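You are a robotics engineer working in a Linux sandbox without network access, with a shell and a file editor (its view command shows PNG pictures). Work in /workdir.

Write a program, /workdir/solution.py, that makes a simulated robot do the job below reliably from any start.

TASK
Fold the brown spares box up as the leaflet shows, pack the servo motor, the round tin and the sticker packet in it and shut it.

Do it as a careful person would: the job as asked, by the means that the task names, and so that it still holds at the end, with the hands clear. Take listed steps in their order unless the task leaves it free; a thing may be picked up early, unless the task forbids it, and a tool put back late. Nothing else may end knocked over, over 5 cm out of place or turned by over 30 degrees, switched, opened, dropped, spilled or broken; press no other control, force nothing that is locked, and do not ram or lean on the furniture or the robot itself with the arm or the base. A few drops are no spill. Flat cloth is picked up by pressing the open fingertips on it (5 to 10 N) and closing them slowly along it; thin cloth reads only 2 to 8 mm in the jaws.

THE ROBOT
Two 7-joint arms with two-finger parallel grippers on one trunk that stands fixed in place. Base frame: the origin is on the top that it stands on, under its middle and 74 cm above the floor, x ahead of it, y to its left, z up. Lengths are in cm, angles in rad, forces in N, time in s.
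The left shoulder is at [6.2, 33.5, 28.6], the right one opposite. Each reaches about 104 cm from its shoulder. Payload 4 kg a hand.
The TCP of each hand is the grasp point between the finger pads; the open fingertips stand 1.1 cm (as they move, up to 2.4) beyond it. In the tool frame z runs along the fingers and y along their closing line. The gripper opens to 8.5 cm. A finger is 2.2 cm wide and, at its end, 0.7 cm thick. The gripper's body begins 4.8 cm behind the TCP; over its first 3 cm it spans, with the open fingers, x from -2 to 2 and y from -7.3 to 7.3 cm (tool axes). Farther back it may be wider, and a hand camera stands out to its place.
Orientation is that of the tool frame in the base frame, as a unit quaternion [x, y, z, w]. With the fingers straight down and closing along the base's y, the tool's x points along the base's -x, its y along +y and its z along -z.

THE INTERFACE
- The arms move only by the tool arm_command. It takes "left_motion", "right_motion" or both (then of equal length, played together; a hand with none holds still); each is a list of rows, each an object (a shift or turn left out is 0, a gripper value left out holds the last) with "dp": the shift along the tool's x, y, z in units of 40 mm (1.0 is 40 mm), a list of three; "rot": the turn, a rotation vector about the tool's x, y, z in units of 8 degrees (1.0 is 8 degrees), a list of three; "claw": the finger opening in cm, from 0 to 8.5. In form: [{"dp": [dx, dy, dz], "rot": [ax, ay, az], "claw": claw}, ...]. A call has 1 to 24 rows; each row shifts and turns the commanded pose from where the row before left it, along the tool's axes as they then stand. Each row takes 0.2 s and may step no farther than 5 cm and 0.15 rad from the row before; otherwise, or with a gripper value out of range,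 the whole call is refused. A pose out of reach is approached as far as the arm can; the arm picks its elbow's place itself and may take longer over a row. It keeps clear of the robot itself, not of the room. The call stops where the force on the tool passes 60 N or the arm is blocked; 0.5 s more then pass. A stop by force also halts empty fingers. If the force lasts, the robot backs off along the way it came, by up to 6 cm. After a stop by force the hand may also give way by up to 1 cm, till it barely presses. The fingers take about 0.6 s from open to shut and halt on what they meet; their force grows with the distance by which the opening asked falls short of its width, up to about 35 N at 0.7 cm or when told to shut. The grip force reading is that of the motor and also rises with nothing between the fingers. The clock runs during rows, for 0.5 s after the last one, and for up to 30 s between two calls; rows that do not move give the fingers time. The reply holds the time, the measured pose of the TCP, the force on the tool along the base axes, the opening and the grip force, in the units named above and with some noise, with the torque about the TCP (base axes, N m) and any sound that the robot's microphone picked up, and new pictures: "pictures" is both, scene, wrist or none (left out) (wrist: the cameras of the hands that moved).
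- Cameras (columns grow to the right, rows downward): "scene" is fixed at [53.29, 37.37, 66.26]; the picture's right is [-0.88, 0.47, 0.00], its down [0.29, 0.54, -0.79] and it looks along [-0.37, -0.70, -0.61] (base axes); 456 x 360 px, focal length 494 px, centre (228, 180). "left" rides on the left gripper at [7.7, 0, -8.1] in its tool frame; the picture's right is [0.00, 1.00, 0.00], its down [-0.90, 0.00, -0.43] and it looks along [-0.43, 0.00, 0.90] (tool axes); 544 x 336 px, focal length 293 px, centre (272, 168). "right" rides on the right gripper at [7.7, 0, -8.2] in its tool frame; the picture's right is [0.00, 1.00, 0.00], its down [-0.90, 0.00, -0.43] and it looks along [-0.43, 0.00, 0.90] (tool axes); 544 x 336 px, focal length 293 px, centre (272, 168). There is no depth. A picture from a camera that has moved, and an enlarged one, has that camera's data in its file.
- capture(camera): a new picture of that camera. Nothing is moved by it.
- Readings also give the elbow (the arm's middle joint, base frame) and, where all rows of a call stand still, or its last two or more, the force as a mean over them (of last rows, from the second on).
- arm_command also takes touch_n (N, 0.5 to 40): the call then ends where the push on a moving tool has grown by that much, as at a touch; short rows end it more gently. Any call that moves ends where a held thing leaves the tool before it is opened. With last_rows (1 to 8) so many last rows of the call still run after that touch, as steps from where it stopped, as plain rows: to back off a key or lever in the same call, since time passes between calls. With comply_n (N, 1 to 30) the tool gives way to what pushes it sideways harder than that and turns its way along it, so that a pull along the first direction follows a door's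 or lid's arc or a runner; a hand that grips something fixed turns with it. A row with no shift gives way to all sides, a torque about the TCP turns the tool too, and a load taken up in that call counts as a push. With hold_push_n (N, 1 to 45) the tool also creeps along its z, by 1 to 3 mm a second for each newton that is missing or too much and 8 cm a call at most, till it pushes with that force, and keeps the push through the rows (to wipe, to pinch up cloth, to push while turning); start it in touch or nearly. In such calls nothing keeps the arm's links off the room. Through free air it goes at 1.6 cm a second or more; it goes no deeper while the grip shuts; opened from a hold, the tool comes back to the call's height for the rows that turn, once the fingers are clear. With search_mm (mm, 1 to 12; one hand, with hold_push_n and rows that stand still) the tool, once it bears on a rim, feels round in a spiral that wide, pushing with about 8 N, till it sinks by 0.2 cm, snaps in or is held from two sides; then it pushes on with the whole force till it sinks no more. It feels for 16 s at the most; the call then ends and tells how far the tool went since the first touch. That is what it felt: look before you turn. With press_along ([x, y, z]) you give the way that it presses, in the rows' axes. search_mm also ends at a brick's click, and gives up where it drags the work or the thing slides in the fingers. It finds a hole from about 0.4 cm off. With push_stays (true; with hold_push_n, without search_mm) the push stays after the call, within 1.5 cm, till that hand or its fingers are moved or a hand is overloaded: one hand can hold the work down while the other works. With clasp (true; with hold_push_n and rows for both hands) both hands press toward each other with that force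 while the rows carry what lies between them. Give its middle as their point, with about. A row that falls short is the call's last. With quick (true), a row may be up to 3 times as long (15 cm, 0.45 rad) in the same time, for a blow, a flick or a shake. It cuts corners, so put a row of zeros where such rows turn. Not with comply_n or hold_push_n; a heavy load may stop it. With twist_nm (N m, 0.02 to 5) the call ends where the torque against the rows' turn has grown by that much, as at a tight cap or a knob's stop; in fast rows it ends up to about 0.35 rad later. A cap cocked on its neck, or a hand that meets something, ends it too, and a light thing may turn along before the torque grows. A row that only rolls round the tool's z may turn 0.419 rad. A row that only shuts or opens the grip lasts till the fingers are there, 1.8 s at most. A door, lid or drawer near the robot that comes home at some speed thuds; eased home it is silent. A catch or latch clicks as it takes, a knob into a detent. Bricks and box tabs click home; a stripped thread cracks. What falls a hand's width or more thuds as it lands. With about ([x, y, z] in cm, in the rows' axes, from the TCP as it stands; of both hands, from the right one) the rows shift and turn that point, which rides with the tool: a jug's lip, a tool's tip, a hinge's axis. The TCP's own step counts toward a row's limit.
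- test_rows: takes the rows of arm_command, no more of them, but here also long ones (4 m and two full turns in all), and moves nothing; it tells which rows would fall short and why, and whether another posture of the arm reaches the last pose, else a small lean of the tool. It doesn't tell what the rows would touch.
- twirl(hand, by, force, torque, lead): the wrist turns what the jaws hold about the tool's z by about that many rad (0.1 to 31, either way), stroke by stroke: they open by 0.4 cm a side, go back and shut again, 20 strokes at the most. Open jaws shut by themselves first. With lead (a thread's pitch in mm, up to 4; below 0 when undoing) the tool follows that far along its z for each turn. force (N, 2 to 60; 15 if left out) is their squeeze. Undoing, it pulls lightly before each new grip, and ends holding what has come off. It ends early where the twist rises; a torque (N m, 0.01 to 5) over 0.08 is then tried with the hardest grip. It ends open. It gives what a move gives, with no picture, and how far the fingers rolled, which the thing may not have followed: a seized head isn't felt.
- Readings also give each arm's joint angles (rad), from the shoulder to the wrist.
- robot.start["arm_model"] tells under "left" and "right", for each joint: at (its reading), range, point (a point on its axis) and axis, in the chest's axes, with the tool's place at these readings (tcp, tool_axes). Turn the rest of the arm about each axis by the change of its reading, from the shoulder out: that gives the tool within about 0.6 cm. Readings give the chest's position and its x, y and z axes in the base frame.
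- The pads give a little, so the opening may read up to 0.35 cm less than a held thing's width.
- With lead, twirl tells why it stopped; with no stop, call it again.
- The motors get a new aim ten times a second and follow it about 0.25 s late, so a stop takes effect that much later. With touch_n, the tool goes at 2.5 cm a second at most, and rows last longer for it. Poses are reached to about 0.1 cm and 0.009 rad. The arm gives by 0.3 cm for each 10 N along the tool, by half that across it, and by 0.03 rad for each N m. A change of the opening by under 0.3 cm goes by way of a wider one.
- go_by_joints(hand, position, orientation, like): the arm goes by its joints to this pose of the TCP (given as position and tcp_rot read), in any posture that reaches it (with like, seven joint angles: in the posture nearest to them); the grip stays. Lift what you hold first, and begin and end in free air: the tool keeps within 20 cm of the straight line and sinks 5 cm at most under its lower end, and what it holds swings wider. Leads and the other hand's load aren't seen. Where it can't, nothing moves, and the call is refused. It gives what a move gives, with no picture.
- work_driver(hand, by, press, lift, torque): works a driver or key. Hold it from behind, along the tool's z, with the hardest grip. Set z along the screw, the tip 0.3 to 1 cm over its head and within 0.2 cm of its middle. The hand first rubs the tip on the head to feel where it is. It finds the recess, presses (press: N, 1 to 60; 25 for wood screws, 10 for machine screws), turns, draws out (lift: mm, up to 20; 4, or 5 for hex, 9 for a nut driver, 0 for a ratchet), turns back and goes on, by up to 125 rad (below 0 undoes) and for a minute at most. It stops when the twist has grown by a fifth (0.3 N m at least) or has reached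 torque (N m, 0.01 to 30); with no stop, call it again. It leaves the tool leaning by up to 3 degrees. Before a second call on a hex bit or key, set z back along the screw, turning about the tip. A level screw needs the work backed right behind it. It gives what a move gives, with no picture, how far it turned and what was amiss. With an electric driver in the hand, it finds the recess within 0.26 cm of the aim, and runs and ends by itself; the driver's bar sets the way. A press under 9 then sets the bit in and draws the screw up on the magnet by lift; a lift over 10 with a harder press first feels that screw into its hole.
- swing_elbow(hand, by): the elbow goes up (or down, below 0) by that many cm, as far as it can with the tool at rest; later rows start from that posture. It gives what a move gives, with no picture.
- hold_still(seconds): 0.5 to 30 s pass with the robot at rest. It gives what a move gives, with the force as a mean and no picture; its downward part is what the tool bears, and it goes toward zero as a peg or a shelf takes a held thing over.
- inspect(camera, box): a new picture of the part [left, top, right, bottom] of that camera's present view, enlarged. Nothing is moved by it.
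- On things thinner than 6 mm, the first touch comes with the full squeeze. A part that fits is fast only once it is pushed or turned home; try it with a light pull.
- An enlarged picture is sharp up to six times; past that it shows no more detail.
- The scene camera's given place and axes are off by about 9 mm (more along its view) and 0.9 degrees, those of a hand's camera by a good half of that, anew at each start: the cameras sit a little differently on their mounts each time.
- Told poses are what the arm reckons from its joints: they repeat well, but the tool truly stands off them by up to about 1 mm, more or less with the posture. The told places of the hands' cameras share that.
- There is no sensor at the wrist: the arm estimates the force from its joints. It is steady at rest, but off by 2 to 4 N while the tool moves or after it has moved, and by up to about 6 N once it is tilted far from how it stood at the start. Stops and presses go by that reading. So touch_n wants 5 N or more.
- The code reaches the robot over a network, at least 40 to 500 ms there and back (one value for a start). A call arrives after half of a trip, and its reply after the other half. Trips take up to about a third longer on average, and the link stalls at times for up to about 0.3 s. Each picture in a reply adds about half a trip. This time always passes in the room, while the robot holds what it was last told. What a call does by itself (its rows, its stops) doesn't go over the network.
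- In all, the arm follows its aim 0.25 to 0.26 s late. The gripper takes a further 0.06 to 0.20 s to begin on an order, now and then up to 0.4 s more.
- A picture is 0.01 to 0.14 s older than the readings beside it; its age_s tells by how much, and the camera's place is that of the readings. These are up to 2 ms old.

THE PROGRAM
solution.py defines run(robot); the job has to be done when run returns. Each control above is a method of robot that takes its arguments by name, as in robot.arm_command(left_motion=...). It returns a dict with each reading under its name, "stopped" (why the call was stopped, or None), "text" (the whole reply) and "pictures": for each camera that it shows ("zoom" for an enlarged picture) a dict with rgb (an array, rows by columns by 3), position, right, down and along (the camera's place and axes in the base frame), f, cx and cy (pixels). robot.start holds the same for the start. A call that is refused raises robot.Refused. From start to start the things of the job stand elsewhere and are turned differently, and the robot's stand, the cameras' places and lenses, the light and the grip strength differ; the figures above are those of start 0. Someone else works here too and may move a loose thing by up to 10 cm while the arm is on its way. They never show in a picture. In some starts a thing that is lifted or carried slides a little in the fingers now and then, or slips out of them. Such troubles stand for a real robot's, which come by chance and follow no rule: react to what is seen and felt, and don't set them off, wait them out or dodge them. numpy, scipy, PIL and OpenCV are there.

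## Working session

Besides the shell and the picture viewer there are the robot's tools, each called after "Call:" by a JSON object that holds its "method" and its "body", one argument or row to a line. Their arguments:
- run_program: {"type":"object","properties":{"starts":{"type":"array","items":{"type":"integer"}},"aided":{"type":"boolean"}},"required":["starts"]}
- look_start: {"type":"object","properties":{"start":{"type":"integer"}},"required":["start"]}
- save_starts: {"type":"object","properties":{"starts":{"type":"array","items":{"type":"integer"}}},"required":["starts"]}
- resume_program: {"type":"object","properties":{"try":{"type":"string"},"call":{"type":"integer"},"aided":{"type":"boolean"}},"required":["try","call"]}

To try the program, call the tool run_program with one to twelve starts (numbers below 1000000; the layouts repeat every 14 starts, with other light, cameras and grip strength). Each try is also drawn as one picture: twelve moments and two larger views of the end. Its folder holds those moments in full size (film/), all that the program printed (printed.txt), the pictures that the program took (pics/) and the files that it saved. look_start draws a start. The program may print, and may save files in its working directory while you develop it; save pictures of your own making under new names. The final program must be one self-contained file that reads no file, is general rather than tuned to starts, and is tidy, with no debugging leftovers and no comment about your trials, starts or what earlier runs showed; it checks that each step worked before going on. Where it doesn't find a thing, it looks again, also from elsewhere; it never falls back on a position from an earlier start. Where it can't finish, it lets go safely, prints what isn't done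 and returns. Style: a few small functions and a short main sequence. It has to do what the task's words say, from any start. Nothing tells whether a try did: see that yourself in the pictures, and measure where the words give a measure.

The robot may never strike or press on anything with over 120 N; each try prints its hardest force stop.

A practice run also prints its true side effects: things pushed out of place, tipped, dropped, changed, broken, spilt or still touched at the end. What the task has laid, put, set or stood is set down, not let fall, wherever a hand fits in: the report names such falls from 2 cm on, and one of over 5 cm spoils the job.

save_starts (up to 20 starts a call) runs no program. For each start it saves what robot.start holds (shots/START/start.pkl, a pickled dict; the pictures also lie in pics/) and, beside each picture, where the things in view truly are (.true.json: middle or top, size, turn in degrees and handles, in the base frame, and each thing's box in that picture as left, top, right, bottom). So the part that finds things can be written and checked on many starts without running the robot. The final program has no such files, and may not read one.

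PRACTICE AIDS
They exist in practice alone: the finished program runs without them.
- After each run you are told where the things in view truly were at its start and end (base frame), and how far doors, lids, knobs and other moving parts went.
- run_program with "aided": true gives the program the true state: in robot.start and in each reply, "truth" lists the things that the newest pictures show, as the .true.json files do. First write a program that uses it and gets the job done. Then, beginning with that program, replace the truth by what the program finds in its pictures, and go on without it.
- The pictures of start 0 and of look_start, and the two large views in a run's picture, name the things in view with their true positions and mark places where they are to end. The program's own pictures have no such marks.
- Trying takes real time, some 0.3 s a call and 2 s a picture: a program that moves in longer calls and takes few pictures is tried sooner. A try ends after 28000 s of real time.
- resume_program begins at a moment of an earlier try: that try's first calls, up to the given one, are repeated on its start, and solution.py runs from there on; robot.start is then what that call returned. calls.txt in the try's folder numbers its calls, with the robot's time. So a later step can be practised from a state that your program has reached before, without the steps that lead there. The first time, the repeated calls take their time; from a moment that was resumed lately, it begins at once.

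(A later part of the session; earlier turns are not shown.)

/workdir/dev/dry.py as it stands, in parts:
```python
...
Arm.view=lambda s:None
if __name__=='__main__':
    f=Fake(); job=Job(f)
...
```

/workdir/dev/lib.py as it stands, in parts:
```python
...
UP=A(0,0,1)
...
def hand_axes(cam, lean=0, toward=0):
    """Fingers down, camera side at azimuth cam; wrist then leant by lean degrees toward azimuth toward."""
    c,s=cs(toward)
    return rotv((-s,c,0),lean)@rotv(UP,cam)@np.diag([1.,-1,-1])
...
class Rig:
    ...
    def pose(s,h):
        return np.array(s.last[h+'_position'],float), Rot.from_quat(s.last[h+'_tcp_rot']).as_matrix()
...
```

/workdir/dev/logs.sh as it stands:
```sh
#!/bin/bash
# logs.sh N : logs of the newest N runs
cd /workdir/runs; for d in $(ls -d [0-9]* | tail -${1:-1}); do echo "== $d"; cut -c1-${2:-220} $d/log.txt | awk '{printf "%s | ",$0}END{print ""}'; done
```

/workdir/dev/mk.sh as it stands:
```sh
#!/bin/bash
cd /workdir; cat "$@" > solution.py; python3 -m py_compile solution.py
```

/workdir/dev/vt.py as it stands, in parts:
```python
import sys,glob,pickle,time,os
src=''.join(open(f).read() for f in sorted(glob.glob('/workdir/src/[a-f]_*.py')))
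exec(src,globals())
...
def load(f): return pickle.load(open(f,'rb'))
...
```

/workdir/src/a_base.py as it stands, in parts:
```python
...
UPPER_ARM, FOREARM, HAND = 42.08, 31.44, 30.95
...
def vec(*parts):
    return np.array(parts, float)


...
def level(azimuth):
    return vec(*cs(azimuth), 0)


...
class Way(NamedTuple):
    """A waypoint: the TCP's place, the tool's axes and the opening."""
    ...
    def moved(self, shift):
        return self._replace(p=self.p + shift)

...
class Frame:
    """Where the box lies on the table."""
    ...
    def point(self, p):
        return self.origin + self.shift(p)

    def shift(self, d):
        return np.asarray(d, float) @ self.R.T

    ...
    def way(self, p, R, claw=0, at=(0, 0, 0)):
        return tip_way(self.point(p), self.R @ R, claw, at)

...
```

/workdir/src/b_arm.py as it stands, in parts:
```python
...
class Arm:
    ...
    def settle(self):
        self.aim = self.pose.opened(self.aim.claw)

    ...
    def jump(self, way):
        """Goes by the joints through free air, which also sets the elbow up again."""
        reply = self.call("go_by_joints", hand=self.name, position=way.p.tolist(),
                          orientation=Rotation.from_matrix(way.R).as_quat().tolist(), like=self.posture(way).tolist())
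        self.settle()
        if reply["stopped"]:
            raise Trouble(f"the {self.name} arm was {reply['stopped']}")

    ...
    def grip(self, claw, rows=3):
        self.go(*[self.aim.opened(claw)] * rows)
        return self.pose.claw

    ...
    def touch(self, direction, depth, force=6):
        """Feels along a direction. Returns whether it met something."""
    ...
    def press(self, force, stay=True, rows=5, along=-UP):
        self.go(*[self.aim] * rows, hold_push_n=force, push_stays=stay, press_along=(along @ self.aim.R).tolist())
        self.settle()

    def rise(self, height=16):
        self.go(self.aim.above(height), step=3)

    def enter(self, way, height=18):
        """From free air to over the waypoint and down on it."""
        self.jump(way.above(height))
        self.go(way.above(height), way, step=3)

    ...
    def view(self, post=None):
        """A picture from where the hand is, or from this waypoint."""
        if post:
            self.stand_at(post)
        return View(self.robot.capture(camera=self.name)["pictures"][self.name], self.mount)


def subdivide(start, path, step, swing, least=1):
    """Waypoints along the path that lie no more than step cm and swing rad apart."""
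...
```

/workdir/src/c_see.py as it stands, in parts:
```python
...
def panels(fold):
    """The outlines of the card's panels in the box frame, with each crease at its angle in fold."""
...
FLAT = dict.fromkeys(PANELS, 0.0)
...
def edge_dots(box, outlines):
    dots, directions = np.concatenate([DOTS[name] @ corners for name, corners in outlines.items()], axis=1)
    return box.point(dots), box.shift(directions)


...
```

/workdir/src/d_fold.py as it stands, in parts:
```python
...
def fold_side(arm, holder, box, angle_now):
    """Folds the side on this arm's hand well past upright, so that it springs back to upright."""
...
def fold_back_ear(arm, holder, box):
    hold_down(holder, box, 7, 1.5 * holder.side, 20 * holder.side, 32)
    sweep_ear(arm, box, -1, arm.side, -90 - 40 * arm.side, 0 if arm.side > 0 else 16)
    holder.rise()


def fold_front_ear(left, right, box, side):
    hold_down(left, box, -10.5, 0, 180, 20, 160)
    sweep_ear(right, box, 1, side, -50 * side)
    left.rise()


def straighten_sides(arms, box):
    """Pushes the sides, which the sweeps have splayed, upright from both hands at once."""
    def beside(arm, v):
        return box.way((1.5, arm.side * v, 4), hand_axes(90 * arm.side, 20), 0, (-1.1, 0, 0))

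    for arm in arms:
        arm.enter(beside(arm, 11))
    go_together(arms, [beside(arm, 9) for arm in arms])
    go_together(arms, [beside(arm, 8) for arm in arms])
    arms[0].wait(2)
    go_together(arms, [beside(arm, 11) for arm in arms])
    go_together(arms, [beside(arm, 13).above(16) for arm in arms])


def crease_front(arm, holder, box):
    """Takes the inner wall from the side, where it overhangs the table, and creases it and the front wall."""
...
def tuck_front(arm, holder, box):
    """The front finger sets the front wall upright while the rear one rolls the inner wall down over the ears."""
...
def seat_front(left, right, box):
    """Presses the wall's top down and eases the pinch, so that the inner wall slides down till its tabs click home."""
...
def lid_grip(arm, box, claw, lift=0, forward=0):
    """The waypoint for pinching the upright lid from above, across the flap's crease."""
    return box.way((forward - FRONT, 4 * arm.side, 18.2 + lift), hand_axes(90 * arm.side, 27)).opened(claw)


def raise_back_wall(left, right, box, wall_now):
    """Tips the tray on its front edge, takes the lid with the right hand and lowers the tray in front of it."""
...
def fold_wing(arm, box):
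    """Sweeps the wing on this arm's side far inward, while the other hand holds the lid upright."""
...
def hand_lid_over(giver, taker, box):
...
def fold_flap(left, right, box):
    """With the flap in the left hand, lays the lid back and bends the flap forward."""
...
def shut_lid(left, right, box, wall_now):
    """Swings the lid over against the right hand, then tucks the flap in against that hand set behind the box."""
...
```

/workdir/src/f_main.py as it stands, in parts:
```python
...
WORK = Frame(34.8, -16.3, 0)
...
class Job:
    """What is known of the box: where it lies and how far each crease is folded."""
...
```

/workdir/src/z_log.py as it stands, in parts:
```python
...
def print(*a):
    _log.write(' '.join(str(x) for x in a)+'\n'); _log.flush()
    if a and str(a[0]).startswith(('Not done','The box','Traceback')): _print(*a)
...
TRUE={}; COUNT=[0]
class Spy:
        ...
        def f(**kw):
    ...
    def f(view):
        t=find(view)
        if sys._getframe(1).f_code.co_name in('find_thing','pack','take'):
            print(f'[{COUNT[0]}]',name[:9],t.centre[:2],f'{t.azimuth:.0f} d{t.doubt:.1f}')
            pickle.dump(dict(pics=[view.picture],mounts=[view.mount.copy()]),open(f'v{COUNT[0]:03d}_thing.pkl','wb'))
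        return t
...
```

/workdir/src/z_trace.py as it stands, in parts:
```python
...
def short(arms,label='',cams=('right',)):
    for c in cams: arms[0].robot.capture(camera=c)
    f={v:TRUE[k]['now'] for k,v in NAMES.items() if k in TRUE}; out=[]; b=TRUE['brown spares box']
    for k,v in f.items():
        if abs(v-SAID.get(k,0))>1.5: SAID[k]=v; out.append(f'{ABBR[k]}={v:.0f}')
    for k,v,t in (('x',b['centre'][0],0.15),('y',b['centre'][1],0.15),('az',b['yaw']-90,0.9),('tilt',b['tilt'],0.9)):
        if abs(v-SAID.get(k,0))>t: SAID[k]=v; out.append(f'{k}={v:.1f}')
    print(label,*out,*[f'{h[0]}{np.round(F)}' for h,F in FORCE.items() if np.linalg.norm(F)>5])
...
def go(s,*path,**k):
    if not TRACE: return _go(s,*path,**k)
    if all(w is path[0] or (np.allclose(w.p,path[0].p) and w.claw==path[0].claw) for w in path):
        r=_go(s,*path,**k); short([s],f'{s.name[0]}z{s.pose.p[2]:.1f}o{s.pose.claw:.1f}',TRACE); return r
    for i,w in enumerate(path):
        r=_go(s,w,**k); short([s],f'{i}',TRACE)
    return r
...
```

View /workdir/pics/m.png

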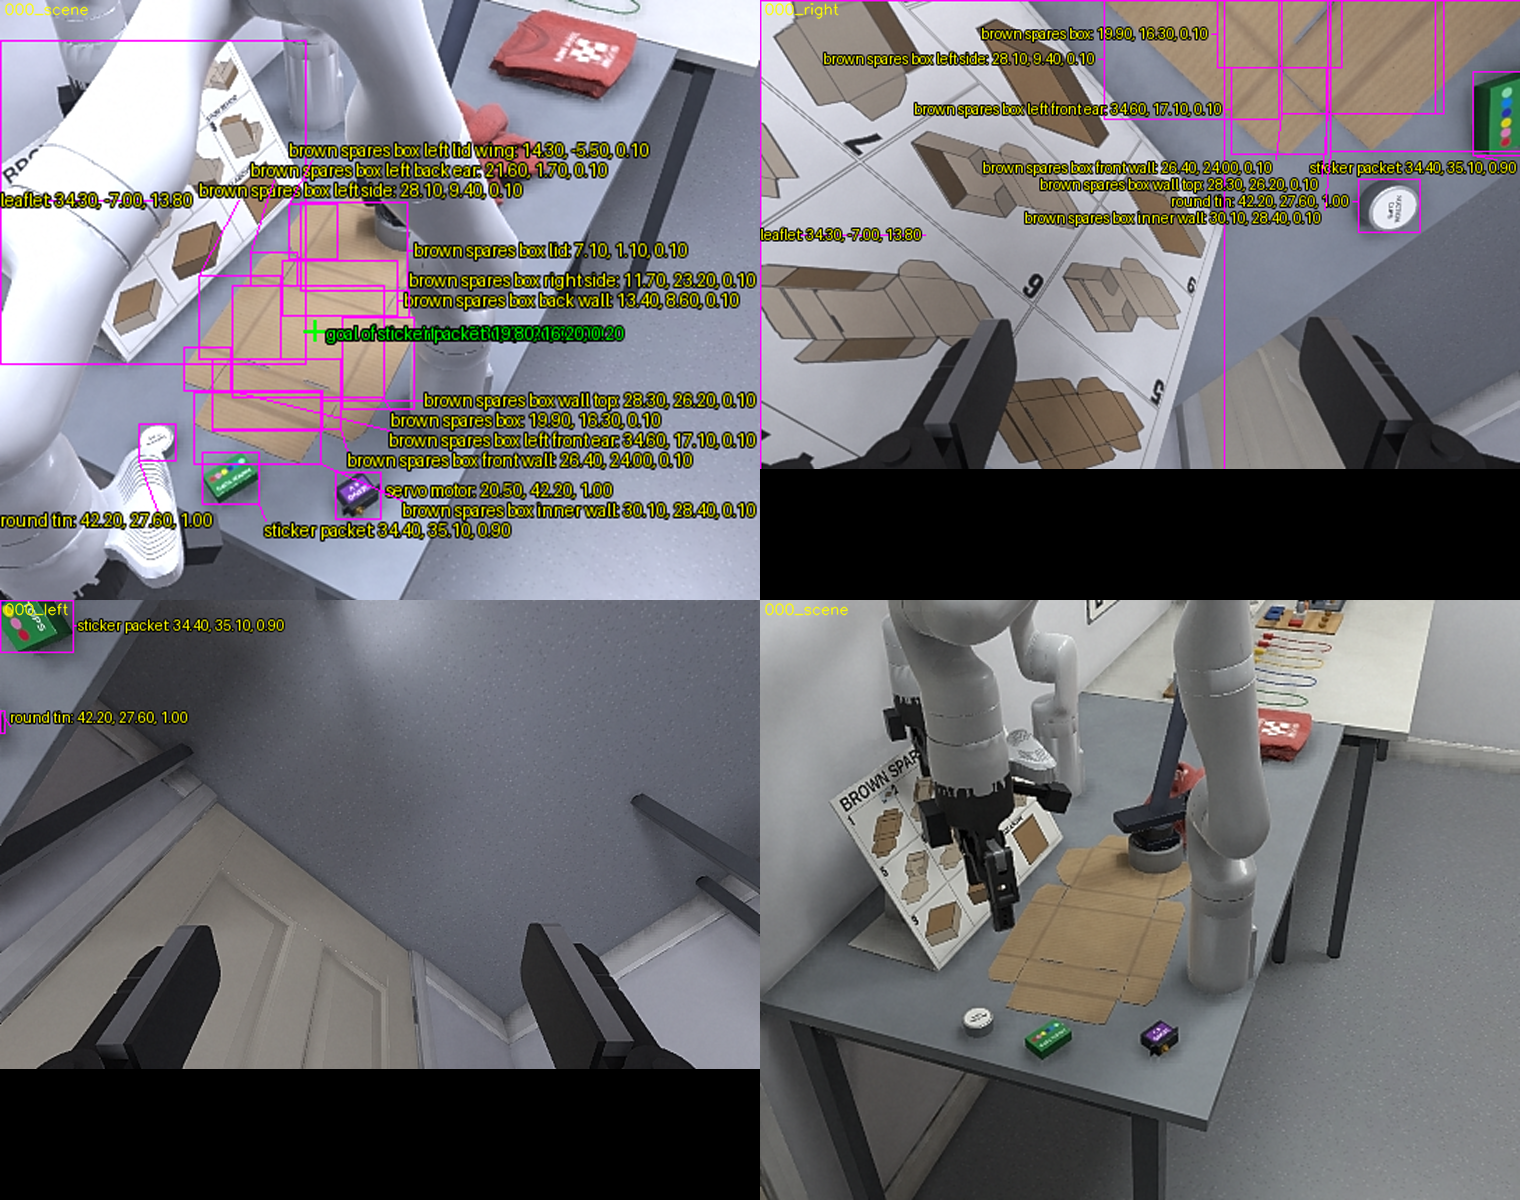

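```bash
cd /workdir; python3 - <<'E'
import json
for c in('scene','right'):
    t=json.load(open(f'/workdir/shots/8/pics/000_{c}.true.json'))
    for x in (t if isinstance(t,list) else t.get('things',t)):
        if 'box' not in x['name']: print(x)
E
cat dev/lib.py | head -40; python3 - <<'E'
import pickle,numpy as np
D=pickle.load(open('/workdir/shots/0/start.pkl','rb'))
print(np.round(D['arm_model']['left']['range'],2).tolist()); print(np.round(D['arm_model']['left']['point'],1).tolist())
E
cat > src/z_x.py <<'E'
def _run(robot):
    job=Job(robot); left,right=job.arms; print(job.box.pose)
    right.jump(Way(vec(30,12,30),hand_axes(45),8.5)); left.jump(Way(vec(38,36,28),hand_axes(0),8.5))
    v=[a.view() for a in job.arms]
    box=Frame(19.9,16.3,50)
    left.jump(Way(vec(36,50,28),hand_axes(45),8.5))
    right.enter(box.way((2,0,1),hand_axes(50),7.5)); right.touch(-UP,2); right.press(9,stay=False,rows=3)
    for k in range(3):
        right.go(right.aim.moved(box.shift((2,0,0))),step=1,hold_push_n=9); right.settle(); short(job.arms,'drag',('right','scene'))
    right.rise(28)
    right.grip(0)
    right.go(Way(vec(40,0,24),hand_axes(135),0))
    print('touch',right.touch(-UP,14,5),right.pose.p); short(job.arms,'t',('scene',)); print(TRUE.get('leaflet'))
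    right.rise(30)
    robot.capture(camera='scene'); print(TRUE.get('leaflet'))
E
dev/mk.sh src/[a-f]_*.py src/z_log.py src/z_trace.py src/z_x.py
```

```text
{'name': 'servo motor', 'centre': [20.5, 42.2, 1.0], 'size': [5.4, 4.2, 2.0], 'yaw': 19.0, 'tilt': 0, 'foot_top_z': [0.0, 2.0], 'box': [228, 252, 251, 274]}
{'name': 'round tin', 'centre': [42.2, 27.6, 1.0], 'size': [4.3, 4.3, 2.0], 'yaw': 11.0, 'tilt': 0, 'foot_top_z': [0.0, 2.0], 'box': [121, 244, 140, 263]}
{'name': 'sticker packet', 'centre': [34.4, 35.1, 0.9], 'size': [5.5, 3.6, 1.8], 'yaw': 19.0, 'tilt': 0, 'foot_top_z': [0.0, 1.8], 'box': [159, 251, 187, 276]}
{'name': 'leaflet', 'centre': [34.3, -7.0, 13.8], 'size': [42.0, 17.4, 27.5], 'yaw': -139.0, 'tilt': 0, 'foot_top_z': [0.0, 27.5], 'box': [41, 76, 182, 224]}
{'name': 'servo motor', 'centre': [20.5, 42.2, 1.0], 'size': [5.4, 4.2, 2.0], 'yaw': 19.0, 'tilt': 0, 'foot_top_z': [0.0, 2.0]}
{'name': 'round tin', 'centre': [42.2, 27.6, 1.0], 'size': [4.3, 4.3, 2.0], 'yaw': 11.0, 'tilt': 0, 'foot_top_z': [0.0, 2.0], 'box': [462, 123, 509, 161]}
{'name': 'sticker packet', 'centre': [34.4, 35.1, 0.9], 'size': [5.5, 3.6, 1.8], 'yaw': 19.0, 'tilt': 0, 'foot_top_z': [0.0, 1.8]}
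{'name': 'leaflet', 'centre': [34.3, -7.0, 13.8], 'size': [42.0, 17.4, 27.5], 'yaw': -139.0, 'tilt': 0, 'foot_top_z': [0.0, 27.5], 'box': [0, 0, 365, 336]}
import numpy as np, cv2, pickle, json, time
from scipy.spatial.transform import Rotation as Rot
np.set_printoptions(precision=2, suppress=True, linewidth=160)
_log=open('log.txt','w')
def print(*a):
    _log.write(' '.join(str(x) for x in a)+'\n'); _log.flush()
def A(*v): return np.array(v, float)
UP=A(0,0,1)
def unit(v): v=np.array(v,float); return v/np.linalg.norm(v)
def rotv(ax,deg): return Rot.from_rotvec(unit(ax)*np.radians(deg)).as_matrix()
def cs(deg): return np.cos(np.radians(deg)), np.sin(np.radians(deg))
def hand_axes(cam, lean=0, toward=0):
    """Fingers down, camera side at azimuth cam; wrist then leant by lean degrees toward azimuth toward."""
    c,s=cs(toward)
    return rotv((-s,c,0),lean)@rotv(UP,cam)@np.diag([1.,-1,-1])
def reach(o):
    s=-0.11+o/11.4
    return 2.36+5.7*(np.sqrt(1-s*s)-np.sqrt(1-0.11**2))
def tcp(p,R,o,at=(0,0,0)):
    """waypoint putting the tool point `at` (measured from the middle of the fingertips) on p"""
    return (np.array(p,float)-R@(A(*at)+A(0,0,reach(o))),R,o)
class Short(Exception): pass
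class Rig:
    def __init__(s, robot):
        s.robot=robot; s.last=dict(robot.start); s.n=0; s.cmd={}; s.verbose=True
        if 'left_position' not in s.last: s.call('hold_still',seconds=0.5)
        s.sync('left'); s.sync('right')
    def call(s, name, **kw):
        r=getattr(s.robot,name)(**kw); s.last.update(r); s.n+=1; return r
    def pose(s,h):
        return np.array(s.last[h+'_position'],float), Rot.from_quat(s.last[h+'_tcp_rot']).as_matrix()
    def sync(s,h): s.cmd[h]=s.pose(h)
    def force(s,h): return np.array(s.last[h+'_ft_force'])
    def rows(s,h,path,step,turn):
        p,R=s.cmd[h]; rows=[]; poses=[]
        for w in path:
            q,Q=np.array(w[0],float),w[1]
            rv=Rot.from_matrix(R.T@Q).as_rotvec()
            n=max(1,int(np.ceil(max(np.linalg.norm(q-p)/step,np.linalg.norm(rv)/turn))))
            d=(q-p)/n
[[-3.05, 3.05], [-2.2, 2.2], [-3.05, 3.05], [0.03, 2.53], [-3.05, 3.05], [-2.04, 2.04], [-3.05, 3.05]]
[[6.0, 33.0, -12.8], [6.2, 33.5, 0.0], [19.1, 27.9, 15.7], [31.3, 21.2, 31.5], [46.4, 6.9, 31.9], [54.4, -0.1, 32.1], [54.4, -0.1, 15.3]]
```

Call:
{"method": "run_program", "body": {
  "starts": [8],
  "aided": true
}}

```text
start 8: the program ran to its end; ended at 54 s after 28 calls; force stops 0; side effects: none; picture: runs/059_start8/film.png
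truly, at the start (base frame, cm): brown spares box middle [19.9, 16.3, 0.1], turned 140.0 degrees; servo motor middle [20.5, 42.2, 1.0], turned 19.0 degrees; brown spares box inside top [19.8, 16.2, 0.2], turned 140.0 degrees; round tin middle [42.2, 27.6, 1.0], turned 11.0 degrees; sticker packet middle [34.4, 35.1, 0.9], turned 19.0 degrees; leaflet middle [34.3, -7.0, 13.8], turned -139.0 degrees; brown spares box left side middle [28.1, 9.4, 0.1], turned to -0.0 degrees (shut 90.0, open 0.0); brown spares box left back ear middle [21.6, 1.7, 0.1], turned to 0.0 degrees (shut 90.0, open 0.0); brown spares box left front ear middle [34.6, 17.1, 0.1], turned to -0.0 degrees (shut 90.0, open 0.0); brown spares box left lid wing middle [14.3, -5.5, 0.1], turned to 0.0 degrees (shut 90.0, open 0.0); brown spares box back wall middle [13.4, 8.6, 0.1], turned to -0.0 degrees (shut 90.0, open 0.0); brown spares box front wall middle [26.4, 24.0, 0.1], turned to -0.0 degrees (shut 90.0, open 0.0); brown spares box wall top middle [28.3, 26.2, 0.1], turned to -0.0 degrees (shut 90.0, open 0.0); brown spares box inner wall middle [30.1, 28.4, 0.1], turned to -0.0 degrees (shut 90.0, open 0.0); brown spares box lid middle [7.1, 1.1, 0.1], turned to 0.0 degrees (shut 90.0, open 0.0); brown spares box right front ear middle [18.2, 31.0, 0.1], turned to -0.0 degrees (shut 90.0, open 0.0)
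truly, at the end (base frame, cm): brown spares box middle [21.6, 19.3, 0.1], turned 140.0 degrees; servo motor middle [20.5, 42.2, 1.0], turned 19.0 degrees; brown spares box inside top [21.6, 19.2, 0.2], turned 140.0 degrees; round tin middle [42.2, 27.6, 1.0], turned 11.0 degrees; sticker packet middle [35.2, 36.2, 0.9], turned 20.0 degrees; leaflet middle [36.0, -8.9, 13.8], turned -144.0 degrees; brown spares box inner wall middle [31.9, 31.4, 0.1], turned to 0.0 degrees (shut 90.0, open 0.0); brown spares box left side middle [29.9, 12.4, 0.1], turned to 0.1 degrees (shut 90.0, open 0.0); brown spares box left back ear middle [23.3, 4.7, 0.1], turned to 0.1 degrees (shut 90.0, open 0.0); brown spares box wall top middle [30.0, 29.2, 0.1], turned to 0.1 degrees (shut 90.0, open 0.0); brown spares box right front ear middle [20.0, 34.0, 0.1], turned to 0.0 degrees (shut 90.0, open 0.0); brown spares box left front ear middle [36.4, 20.1, 0.1], turned to 0.0 degrees (shut 90.0, open 0.0); brown spares box front wall middle [28.2, 27.0, 0.1], turned to 0.0 degrees (shut 90.0, open 0.0); brown spares box left lid wing middle [16.1, -2.5, 0.1], turned to 0.1 degrees (shut 90.0, open 0.0); brown spares box back wall middle [15.1, 11.6, 0.1], turned to 0.0 degrees (shut 90.0, open 0.0); brown spares box right side middle [13.4, 26.2, 0.1], turned to 0.1 degrees (shut 90.0, open 0.0)
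truly, parts that move: brown spares box left side turns from 90 (shut) to 0 (open) degrees: -0 at the start, -0 to 0.1 on the way, 0.1 at the end; brown spares box left back ear turns from 90 (shut) to 0 (open) degrees: 0 at the start, 0 to 0.1 on the way, 0.1 at the end; brown spares box left front ear turns from 90 (shut) to 0 (open) degrees: -0 at the start, -0 to -0 on the way, 0 at the end; brown spares box left lid wing turns from 90 (shut) to 0 (open) degrees: 0 at the start, 0 to 0.1 on the way, 0.1 at the end; brown spares box back wall turns from 90 (shut) to 0 (open) degrees: -0 at the start, -0 to -0 on the way, 0 at the end; brown spares box front wall turns from 90 (shut) to 0 (open) degrees: -0 at the start, -0 to 0.1 on the way, 0 at the end; brown spares box wall top turns from 90 (shut) to 0 (open) degrees: -0 at the start, -0 to 0.1 on the way, 0.1 at the end; brown spares box inner wall turns from 90 (shut) to 0 (open) degrees: -0 at the start, -0 to -0 on the way, 0 at the end
```

```bash
cd /workdir; dev/logs.sh 1 300
```

```text
== 059_start8
[17.5 18.  48. ] | drag x=20.5 y=17.4 az=50.0 r[-2. -4.  9.] | [15] lost | drag x=21.1 y=18.4 r[-2. -3.  7.] | drag x=21.6 y=19.3 r[-2. -3.  8.] | touch True [40.1 -0.  13.7] | t | {'name': 'leaflet', 'centre': [36.0, -8.9, 13.8], 'size': [42.0, 17.4, 27.5], 'yaw': -144.0, 'tilt': 0, 'foot_top_z': [0.0, 27.5]} | {'name': 'leaflet', 'centre': [36.0, -8.9, 13.8], 'size': [42.0, 17.4, 27.5], 'yaw': -144.0, 'tilt': 0, 'foot_top_z': [0.0, 27.5]} | 
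```

```bash
cd /workdir; ls runs/059_start8/pics | head -30; cat > dev/top.py <<'E'
import sys,json,numpy as np,cv2
from PIL import Image
def load(p):
    j=json.load(open(p.replace('.png','.json'))); j['rgb']=np.array(Image.open(p).convert('RGB')); return j
xs=np.arange(-15,80,0.2); ys=np.arange(75,-45,-0.2)
G=np.dstack(np.meshgrid(xs,ys,0.0))
out=[]
for p in sys.argv[1:]:
    j=load(p); A=np.column_stack([j[k] for k in('right','down','along')]); s=(G-np.array(j['position']))@A
    px=np.float32(np.array([j['cx'],j['cy']])-0.5+j['f']*s[...,:2]/np.maximum(s[...,2:],1))
    im=cv2.remap(j['rgb'],np.clip(px,-9,9999),None,cv2.INTER_LINEAR)
    for x in range(-10,80,10): cv2.line(im,(int((x+15)*5),0),(int((x+15)*5),600),(255,255,0) if x else (255,0,0),1); cv2.putText(im,str(x),(int((x+15)*5),595),0,0.35,(255,255,255))
    for y in range(-40,80,10): cv2.line(im,(0,int((75-y)*5)),(475,int((75-y)*5)),(255,255,0) if y else (255,0,0),1); cv2.putText(im,str(y),(0,int((75-y)*5)),0,0.35,(255,255,255))
    out.append(im)
Image.fromarray(np.hstack(out)).save('/workdir/pics/m.png')
E
cat runs/059_start8/pics/000_scene.json | head -c 400; python3 dev/top.py shots/8/pics/000_scene.png $(ls runs/059_start8/pics/*_left.png | sed -n 2p) $(ls runs/059_start8/pics/*_right.png | sed -n 2p)
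```

```text
000_left.json
000_left.png
000_right.json
000_right.png
000_scene.json
000_scene.png
007_left.json
007_left.png
008_right.json
008_right.png
017_right.json
017_right.png
018_scene.json
018_scene.png
021_right.json
021_right.png
022_scene.json
022_scene.png
024_right.json
024_right.png
025_scene.json
025_scene.png
031_scene.json
031_scene.png
033_scene.json
033_scene.png
{"position": [57.33, 115.16, 84.66], "right": [-0.8914, 0.4532, 0.0], "down": [0.2663, 0.5237, -0.8092], "along": [-0.3668, -0.7213, -0.5876], "f": 494.5, "cx": 228.0, "cy": 180.0, "age_s": 0.023}
```

View /workdir/pics/m.png

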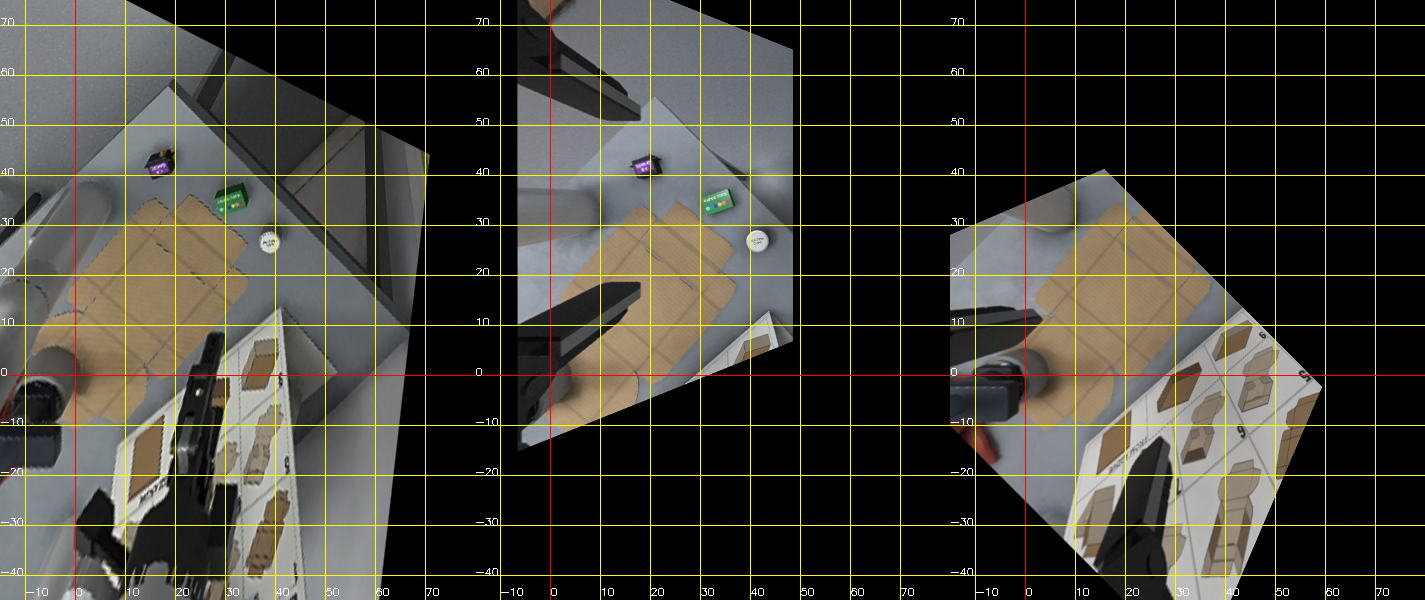

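```bash
mkdir -p /workdir/dev; cd /workdir; cat > dev/rec.py <<'E'
"""Records the waypoints of each step in the box frame and checks them at a box pose (mirrored world: near arm = right)."""
import glob,numpy as np
exec(''.join(open(f).read() for f in sorted(glob.glob('/workdir/src/[a-f]_*.py'))))
np.set_printoptions(precision=1,suppress=True,linewidth=200)
class Mock(Arm):
    def __init__(s,name,side,T): s.name,s.side,s.T=name,side,T; s.aim=None; s.clicks=1; s.shoulder=vec(6,33*side,28.58)
    @property
    def pose(s): return s.aim._replace(claw=s.aim.claw or 0.4)
    def put(s,w,j=0): s.aim=w; s.T.append((s.side,w,j))
    def jump(s,w): s.put(w,1)
    def go(s,*path,**k):
        for w in subdivide(s.aim,path,2.5,0.2): s.put(w)
        return True
    def touch(s,d,depth,force=6): s.go(s.aim.moved(d*1.0)); return True
    def press(s,*a,**k): pass
    def wait(s,t): pass
    def settle(s): pass
    def holds_card(s): return True
def go_together(arms,ends):
    for a,e in zip(arms,ends): a.go(e)
B=Frame(0,0,0)
def record(f):
    T=[]; l,r=Mock('left',1,T),Mock('right',-1,T)
    try: f(l,r)
    except Trouble as e: print('trouble',e)
    return T
HS=lambda o:np.array([(0,sg*y,z,r) for sg in(-1,1) for y,z,r in((o/2+.35,1.4,.9),(o/2+.5,-.2,1.2),(o/2+1,-2,1.5),(3+o*.28,-3.7,1.9),(4.6+o*.08,-6.2,2))]+[(6,3,-13.6,2.2),(6,-3,-13.6,2.2),(0,0,-7.5,3.7),(0,0,-11,3.8),(0,0,-15,3.8),(0,0,-19,3.8),(0,0,-23,3.8),(0,0,-27,4.2),(0,0,-31,5),(-3.6,0,-8.7,2.1),(7.8,0,-8.8,2.1),(5.5,0,-13.6,2.4)])
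def prep(T,mirror=False):
    """arrays per role: P,R,spheres; and index pairs in time"""
    M=np.diag([1,-1 if mirror else 1,1.]); D={1:[],-1:[]}; pairs=[]
    for side,w,j in T:
        D[side].append((M@w.p,M@w.R@M,w.claw,j)); pairs.append((len(D[1])-1,len(D[-1])-1))
    out={}
    for s,L in D.items():
        if not L: continue
        P=np.array([x[0] for x in L]); R=np.array([x[1] for x in L]); H=np.array([HS(x[2]) for x in L])
        out[s]=P,R,P[:,None]+np.einsum('nij,nkj->nki',R,H[...,:3]),H[0,:,3],np.array([x[3] for x in L])
    return out,np.array([p for p in pairs if min(p)>=0]).reshape(-1,2)
def arm_at(side,P,R):
    S=vec(6,33*side,28.58); W=P-HAND*R[:,:,2]; d=W-S; span=np.linalg.norm(d,axis=1); sp=np.clip(span,12,73.4)
    h=np.arctan2(d[:,1],d[:,0]); pitch=np.arctan2(np.hypot(d[:,0],d[:,1]),d[:,2])-np.arccos((UPPER_ARM**2+sp**2-FOREARM**2)/(2*UPPER_ARM*sp))
    E=S+UPPER_ARM*np.c_[np.sin(pitch)*np.cos(h),np.sin(pitch)*np.sin(h),np.cos(pitch)]
    el=np.arccos((sp**2-UPPER_ARM**2-FOREARM**2)/(2*UPPER_ARM*FOREARM))
    q=(Rotation.from_euler('ZY',np.c_[h,pitch+el]).inv()*Rotation.from_matrix(R*vec(-1,-1,1))).as_euler('ZYZ')
    t=np.linspace(0,1,7)[None,:,None]
    C=np.concatenate([S+(E-S)[:,None]*t,E[:,None]+(W-E)[:,None]*t,np.broadcast_to(S*vec(1,1,0)+t*UP*28,(len(P),7,3))],1)
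    return span,q,C,np.r_[[4.8]*7,[4.2]*7,[4.7]*7]
LEAF=[(34.3,7,-41)]
def leaflet_gap(C,r):
    x,y,a=LEAF[0]; d=C-vec(x,y,0); al=d@level(a); fr=d@level(a-90); z=C[...,2]
    n=vec(27.5,17.4)/np.hypot(27.5,17.4); p=np.stack([fr,z],-1); A=vec(8.7,0); Bq=vec(-8.7,27.5)
    t=np.clip((p-A)@(Bq-A)/((Bq-A)@(Bq-A)),0,1); g=np.linalg.norm(p-A-t[...,None]*(Bq-A),axis=-1)
    g=np.where(((p-A)@n<0)&(fr>-8.7)&(fr<8.7),0,g)
    return np.hypot(g,np.maximum(abs(al)-21,0))-r
def pole_gap(C,r): return np.hypot(C[...,0],C[...,1])-r-np.where(C[...,2]<16,6,3)
def check(pre,box,swap=False):
    D,pairs=pre; res={}; bodies={}
    for s,(P,R,C,r,J) in D.items():
        side=-s if swap else s; n='LR'[side<0]
        span,q,AC,ar=arm_at(side,box.point(P),box.R@R); HC=box.point(C)
        res[n+'near']=span.min()-24.4; res[n+'far']=73.3-span.max(); res[n+'bend']=(2.04-q[:,1].max())*20
        ok=q[:,1]>0.25; spin=np.where(ok,q[:,2],0); res[n+'spin']=(3.05-abs(spin).max())*20
        CC=np.concatenate([HC,AC],1); rr=np.r_[r,ar]; bodies[s]=CC,rr
        res[n+'leaf']=leaflet_gap(CC,rr).min(); res[n+'pole']=pole_gap(CC,rr).min()
        res[n+'self']=(np.linalg.norm(HC[:,:,None]-AC[:,None,14:],axis=-1)-r[:,None]-4.7).min()
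    if len(pairs):
        pr=pairs[::2]; (a,ra),(b,rb)=bodies[1],bodies[-1]
        res['arms']=(np.linalg.norm(a[pr[:,0]][:,:,None]-b[pr[:,1]][:,None],axis=-1)-ra[:,None]-rb).min()
    return res
def bad(res,lim=1.5): return ' '.join(f'{k}={v:.1f}' for k,v in res.items() if v<lim)
def _lid(l,r,f):
    f(l,r)
def held(a): a.put(lid_grip(a,B,0),1)
STEPS={'side+':lambda l,r:fold_side(l,r,B,0),'side-':lambda l,r:fold_side(r,l,B,0),'be+':lambda l,r:fold_back_ear(l,r,B),'be-':lambda l,r:fold_back_ear(r,l,B),
 'fe+':lambda l,r:fold_front_ear(l,r,B,1),'fe-':lambda l,r:fold_front_ear(l,r,B,-1),'straight':lambda l,r:straighten_sides((l,r),B),'crease':lambda l,r:crease_front(r,l,B),
 'lock':lambda l,r:(tuck_front(r,l,B),seat_front(l,r,B)),'raise':lambda l,r:raise_back_wall(l,r,B,0),'wing+':lambda l,r:(held(r),fold_wing(l,B),hand_lid_over(r,l,B)),
 'wing-':lambda l,r:(held(l),fold_wing(r,B)),'flap':lambda l,r:(held(l),fold_flap(l,r,B)),'shut':lambda l,r:shut_lid(l,r,B,32)}
if __name__=='__main__':
    import sys
    REC={k:record(f) for k,f in STEPS.items()}
    keep=LEAF[0]; LEAF[0]=(-100,0,0)
    print('normal'); [print(' ',k,bad(check(prep(T),WORK),3)) for k,T in REC.items()]
    LEAF[0]=keep
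    for pose in eval(sys.argv[1]):
        print(pose)
        for k,T in REC.items(): print(' ',k,bad(check(prep(T),Frame(*pose))),'  || mirrored:',bad(check(prep(T,True),Frame(*pose),True)) if k[:2] not in('si','be','st') else '')
E
python3 dev/rec.py "[(34,-30,-32),(35,-28,-36)]"
```

```text
normal
  side+ 
  side- 
  be+ 
  be- Rnear=1.3
  fe+ 
  fe- 
  straight 
  crease 
  lock arms=-0.7
  raise 
  wing+ 
  wing- 
  flap 
  shut Lpole=2.9 Rnear=-0.2 Rspin=0.4 arms=2.5
(34, -30, -32)
  side+ Lleaf=-2.4 Rnear=-1.8   || mirrored: 
  side- Rnear=-1.7   || mirrored: 
  be+    || mirrored: 
  be- Lfar=-13.9 Lbend=-0.9 Rnear=-5.0   || mirrored: 
  fe+    || mirrored: Rnear=-9.7 Lfar=-9.1 arms=-0.3
  fe-    || mirrored: Rnear=-9.7 Lfar=-3.3
  straight Lleaf=1.0 Rnear=0.3   || mirrored: 
  crease Rnear=-2.7   || mirrored: Rnear=-6.0 Lfar=-11.0 Lspin=-1.8 Lleaf=-4.2
  lock Lfar=-2.3 arms=-0.7   || mirrored: Rnear=-6.0 Lfar=-6.4 arms=-0.7
  raise Lfar=-13.2 Lbend=-5.0 Rnear=-0.1   || mirrored: Rnear=-6.4 Rspin=-1.2
  wing+ Rnear=-0.1   || mirrored: Rnear=-0.1
  wing- Rnear=1.3   || mirrored: Rnear=-0.1
  flap    || mirrored: Rnear=-11.4 Rself=-6.1 Lfar=-2.6
  shut Lfar=-10.1 Rnear=-4.3 Rself=-0.5   || mirrored: Rnear=-15.9 Rself=-7.4 Lfar=-25.6 Lbend=-5.9
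(35, -28, -36)
  side+ Lleaf=-2.3 Rnear=-2.5   || mirrored: 
  side- Rnear=-3.2   || mirrored: 
  be+    || mirrored: 
  be- Lfar=-13.9 Lbend=-1.5 Rnear=-5.4   || mirrored: 
  fe+    || mirrored: Rnear=-6.2 Lfar=-7.4 arms=-0.3
  fe-    || mirrored: Rnear=-6.2 Lfar=-2.4
  straight Lleaf=0.1 Rnear=-1.5   || mirrored: 
  crease Rnear=-6.0   || mirrored: Rnear=-3.9 Lfar=-12.8 Lspin=-1.8 Lleaf=-4.2
  lock Lfar=-1.6 arms=-0.7   || mirrored: Rnear=-3.9 Lfar=-6.9 arms=-0.7
  raise Lfar=-13.3 Lbend=-5.5 Rnear=-1.0   || mirrored: Rnear=-5.3 Rspin=0.7
  wing+ Lfar=1.0 Lleaf=-0.3 Rnear=-1.0   || mirrored: Rnear=-2.1 Rself=1.2
  wing- Rnear=-2.1 Rself=1.2   || mirrored: Rnear=-1.0 Lfar=1.0 Lleaf=-0.3
  flap    || mirrored: Rnear=-11.0 Rpole=0.0 Rself=-4.5 Lfar=-2.3
  shut Lfar=-10.5 Lbend=1.0 Rnear=-2.6 Rself=0.9   || mirrored: Rnear=-17.5 Rself=-5.5 Lfar=-25.6 Lbend=-6.1
```

```bash
cd /workdir; cat > dev/srch.py <<'E'
exec(open('/workdir/dev/rec.py').read().split("if __name__")[0])
import sys
N=level(-45.5); EDGE=54.5
def fold_for(k):
    order=list(STEPS); i=order.index(k); f=dict(FLAT)
    if i>=2: f['side+']=f['side-']=88
    if i>=6: f.update({n:90 for n in f if 'ear' in n})
    if i>=8: f.update({'front wall':90,'wall top':90,'inner wall':90})
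    if i>=10: f.update({'back wall':35})
    return f
def card_ok(k,box,dots):
    p=box.point(dots); g=min(leaflet_gap(p,0).min()-0.7,(np.hypot(p[:,0]-6,p[:,1]+33)-5).min())
    if list(STEPS).index(k)>=9: g=min(g,(np.hypot(p[:,0],p[:,1])-5.5).min())
    e=lambda u,v:EDGE-box.point((u,v,0))@N
    g=min(g,e(2,0)-2)
    if k.startswith('side'): g=min(g,e(0,15),e(0,-15))
    if k=='crease': g=min(g,-e(15,-8),-e(15,-16)) 
    if k in('lock','raise','shut'): g=min(g,e(8.5,8),e(8.5,-8))
    return g
if __name__=='__main__':
  for k in sys.argv[1:] or STEPS:
    T=record(STEPS[k]); dots=edge_dots(B,panels(fold_for(k)))[0]
    cands=[Frame(x,y,a) for x in np.arange(22,46,2) for y in np.arange(-38,-12,2) for a in range(-72,0,6)]
    cands=[b for b in cands if card_ok(k,b,dots)>0]
    for mirror,swap in((0,0),(1,1),(0,1),(1,0)):
        pre=prep(T[::2],mirror); out=[]
        for b in cands:
            r=check((pre[0],pre[1][:0]),b,swap); out.append((min(v for n,v in r.items()),b))
        out.sort(key=lambda x:-x[0]); b=out[0][1]
        if out[0][0]>-5: print(k,'mirror' if mirror else '','swap' if swap else '',len(cands),sum(o[0]>0.5 for o in out),b.pose,bad(check(prep(T,mirror),b,swap),2),flush=True)
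E
time python3 dev/srch.py
```

```text
side+   281 3 [ 40. -30. -42.] Lleaf=1.2 Rnear=1.4
side+ mirror swap 281 13 [ 40. -30. -30.] 
side+  swap 281 11 [ 30. -28. -60.] Lfar=1.7 arms=-5.8
side+ mirror  281 0 [ 28. -18. -42.] Lfar=-1.8 Lpole=-1.4 arms=-8.0
side-   281 13 [ 40. -30. -30.] 
side- mirror swap 281 3 [ 40. -30. -42.] Rnear=1.4 Lleaf=1.2
side-  swap 281 0 [ 28. -18. -42.] Lfar=-1.8 Lpole=-1.4 arms=-8.0
side- mirror  281 11 [ 30. -28. -60.] Lfar=1.7 arms=-5.8
be+   541 509 [ 30. -30. -42.] 
be+ mirror swap 541 0 [ 38. -22.  -6.] Rnear=-1.1 Lfar=-3.0 Lbend=0.9
be+  swap 541 0 [ 22. -14. -18.] Rnear=1.0 Lfar=1.2 Lbend=-0.8 arms=-1.0
be+ mirror  541 304 [ 34. -26. -48.] arms=-1.3
be-   541 0 [ 38. -22.  -6.] Lfar=-3.0 Lbend=0.9 Rnear=1.9
be- mirror swap 541 406 [ 26. -30. -54.] 
be-  swap 541 202 [ 32. -18. -36.] arms=-8.4
be- mirror  541 0 [ 22. -14. -18.] Lfar=1.2 Lbend=-0.8 Rnear=1.0 arms=-7.0
fe+   541 305 [ 40. -28. -36.] 
fe+ mirror swap 541 29 [ 30. -16. -36.] arms=2.0
fe+  swap 541 124 [ 26. -22. -48.] arms=0.2
fe+ mirror  541 208 [ 44. -26. -30.] 
fe-   541 202 [ 42. -28. -30.] 
fe- mirror swap 541 23 [ 24. -20. -54.] 
fe-  swap 541 81 [ 30. -16. -36.] arms=-2.1
fe- mirror  541 312 [ 44. -26. -30.] 
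straight   541 25 [ 26. -38. -12.] 
straight mirror swap 541 26 [ 26. -38. -12.] 
straight  swap 541 0 [ 22. -18. -36.] Rleaf=-0.2 Lfar=-1.0 Lbend=0.8 Lpole=-0.7 arms=-6.8
straight mirror  541 0 [ 22. -16. -30.] Lfar=-0.5 Lbend=0.5 Lpole=0.4 Rleaf=-1.3 arms=-7.7
crease   240 62 [ 40. -28. -12.] 
crease mirror swap 240 0 [ 38. -24.  -6.] Rnear=-1.8 Lleaf=-3.9
crease mirror  240 33 [ 26. -32. -48.] arms=-6.2
lock   416 63 [ 34. -20. -12.] arms=-0.7
lock mirror swap 416 0 [ 24. -14. -42.] Rnear=0.3 arms=-0.7
lock  swap 416 0 [ 22. -14.  -6.] Rnear=0.7 Lfar=-0.8 Lbend=-1.3 arms=-1.4
lock mirror  416 182 [ 26. -20. -48.] arms=-5.3
raise   203 7 [ 32. -18.  -6.] Rnear=1.3
raise mirror swap 203 1 [ 40. -22. -30.] Rnear=0.8
wing+   657 19 [ 36. -34. -24.] 
wing+ mirror swap 657 115 [ 42. -28. -18.] 
wing+  swap 657 0 [ 26. -22. -54.] Rbend=-4.2 Rleaf=-0.3 Lfar=-4.9 Lbend=-2.4 Lpole=-3.5 arms=-6.1
wing-   657 119 [ 42. -22. -12.] 
wing- mirror swap 657 19 [ 24. -36.  -6.] 
wing- mirror  657 0 [ 24. -24. -30.] Lfar=0.8 Lbend=0.0 Lpole=-0.8 Rbend=-1.6 arms=-6.7
flap   657 389 [ 36. -28. -18.] 
flap mirror swap 657 0 [ 44. -28.  -6.] Rnear=-1.6 Lfar=-1.8
flap  swap 657 79 [ 30. -16. -42.] arms=-2.6
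flap mirror  657 4 [ 38. -30. -72.] Lbend=0.6 Lpole=1.0 arms=-7.2
shut   420 0 [ 32. -16. -36.] Lfar=0.4 Lbend=1.6 Lleaf=0.9 Rnear=0.8
shut mirror  420 0 [ 28. -16.  -6.] Lfar=-3.5 Lbend=-4.6 Lpole=-2.8 Rnear=-0.6 Rleaf=-3.8 arms=-7.6
real	0m26.878s
user	0m26.942s
sys	0m0.094s
```

```bash
cd /workdir; cp -r src dev/src_v1; cat > dev/det.py <<'E'
exec(open('/workdir/dev/srch.py').read().split("if __name__")[0])
def detail(T,box,lim=1.5):
    for i,(side,w,j) in enumerate(T):
        r=check(prep([T[i]]),box)
        if bad(r,lim): print('   ',i,'LR'[side<0],'J' if j else '',w.p,w.R[:,2].round(2),bad(r,lim))
if __name__=='__main__':
    for k,pose in eval(sys.argv[1]):
        T=record(STEPS[k]); print(k,pose,len(T),bad(check(prep(T),Frame(*pose))),f'card {card_ok(k,Frame(*pose),edge_dots(B,panels(fold_for(k)))[0]):.1f}')
        if len(sys.argv)>2: detail(T[::int(sys.argv[2])],Frame(*pose),0.5)
E
python3 dev/det.py "[(k,(39.5,-29.5,-36)) for k in list(STEPS)[:9]]+[(k,(33,-19,-10)) for k in list(STEPS)[2:]]"; python3 dev/det.py "[('be-',(39.5,-29.5,-36)),('raise',(33,-19,-10)),('wing+',(33,-19,-10)),('shut',(33,-19,-10))]" 3
```

```text
Traceback (most recent call last):
  File "/workdir/dev/det.py", line 1, in <module>
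    exec(open('/workdir/dev/srch.py').read().split("if __name__")[0])
    ~~~~^^^^^^^^^^^^^^^^^^^^^^^^^^^^^^^^^^^^^^^^^^^^^^^^^^^^^^^^^^^^^
  File "<string>", line 1
    exec(open('/workdir/dev/rec.py').read().split("
                                                  ^
SyntaxError: unterminated string literal (detected at line 1)
Traceback (most recent call last):
  File "/workdir/dev/det.py", line 1, in <module>
    exec(open('/workdir/dev/srch.py').read().split("if __name__")[0])
    ~~~~^^^^^^^^^^^^^^^^^^^^^^^^^^^^^^^^^^^^^^^^^^^^^^^^^^^^^^^^^^^^^
  File "<string>", line 1
    exec(open('/workdir/dev/rec.py').read().split("
                                                  ^
SyntaxError: unterminated string literal (detected at line 1)
```

```bash
cd /workdir; sed -i '1s/split("if __name__")/split("\\nif __name__")/' dev/det.py dev/srch.py; python3 dev/det.py "[(k,(39.5,-29.5,-36)) for k in list(STEPS)[:9]]+[(k,(33,-19,-10)) for k in list(STEPS)[2:]]"; python3 dev/det.py "[('be-',(39.5,-29.5,-36)),('raise',(33,-19,-10)),('wing+',(33,-19,-10)),('shut',(33,-19,-10))]" 3
```

```text
side+ (39.5, -29.5, -36) 55 Lleaf=-0.8 card 1.8
side- (39.5, -29.5, -36) 55 Rnear=1.1 card 1.8
be+ (39.5, -29.5, -36) 47  card 1.8
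be- (39.5, -29.5, -36) 47 Lfar=-17.8 Lbend=-1.6 Rnear=-0.8 card 1.8
fe+ (39.5, -29.5, -36) 47  card 1.8
fe- (39.5, -29.5, -36) 47  card 1.8
straight (39.5, -29.5, -36) 32  card 1.8
crease (39.5, -29.5, -36) 57 Rnear=-2.3 card 1.8
lock (39.5, -29.5, -36) 63 Lfar=-5.2 arms=-0.7 card -3.9
be+ (33, -19, -10) 47  card -0.7
be- (33, -19, -10) 47 Lfar=1.2 Rnear=-2.8 card -0.7
fe+ (33, -19, -10) 47 Rleaf=-2.0 card -0.7
fe- (33, -19, -10) 47  card -0.7
straight (33, -19, -10) 32 Lleaf=-2.1 card -0.7
crease (33, -19, -10) 57 Rnear=-1.5 card -1.0
lock (33, -19, -10) 63 arms=-0.7 card 0.3
raise (33, -19, -10) 64 Lbend=1.4 Rnear=1.1 card 0.3
wing+ (33, -19, -10) 52 Lleaf=-1.6 Rnear=1.1 card 0.3
wing- (33, -19, -10) 30  card 0.3
flap (33, -19, -10) 50  card 0.3
shut (33, -19, -10) 84 Lleaf=1.4 Rnear=-2.4 card 0.3
be- (39.5, -29.5, -36) 47 Lfar=-17.8 Lbend=-1.6 Rnear=-0.8 card 1.8
    0 L J [ 7.3  1.6 18. ] [-0.5 -0.2 -0.8] Lfar=-17.8 Lbend=-1.6
    1 L  [ 7.3  1.6 13.3] [-0.5 -0.2 -0.8] Lfar=-17.1 Lbend=-0.6
    2 L  [7.3 1.6 6.2] [-0.5 -0.2 -0.8] Lfar=-16.5
    5 R  [-7.5 -9.4  4. ] [-0.2  0.2 -1. ] Rnear=0.1
    6 R  [-8.8 -7.2  2.3] [-0.2  0.2 -1. ] Rnear=-0.8
    14 L  [7.3 1.6 7.3] [-0.5 -0.2 -0.8] Lfar=-16.6
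    15 L  [ 7.3  1.6 13.8] [-0.5 -0.2 -0.8] Lfar=-17.2 Lbend=-0.7
raise (33, -19, -10) 64 Lbend=1.4 Rnear=1.1 card 0.3
wing+ (33, -19, -10) 52 Lleaf=-1.6 Rnear=1.1 card 0.3
    1 L  [-0.6 21.6 23.7] [-0.2 -0.7 -0.7] Lleaf=-0.3
    2 L  [-6.6 20.7 20.7] [-0.2 -0.7 -0.7] Lleaf=-1.4
shut (33, -19, -10) 84 Lleaf=1.4 Rnear=-2.4 card 0.3
    16 R  [ -9.6 -11.7  15.9] [ 0.  0. -1.] Rnear=-0.1
    17 R  [-10.8  -7.5  11.7] [ 0.  0. -1.] Rnear=-2.1
    18 R  [-10.8  -3.    6.4] [ 0.  0. -1.] Rnear=-2.1
    26 R  [-10.6  -2.5   6.7] [ 0.  0. -1.] Rnear=-1.6
    27 R  [-10.1  -5.5  12.7] [ 0.  0. -1.] Rnear=-0.1
```

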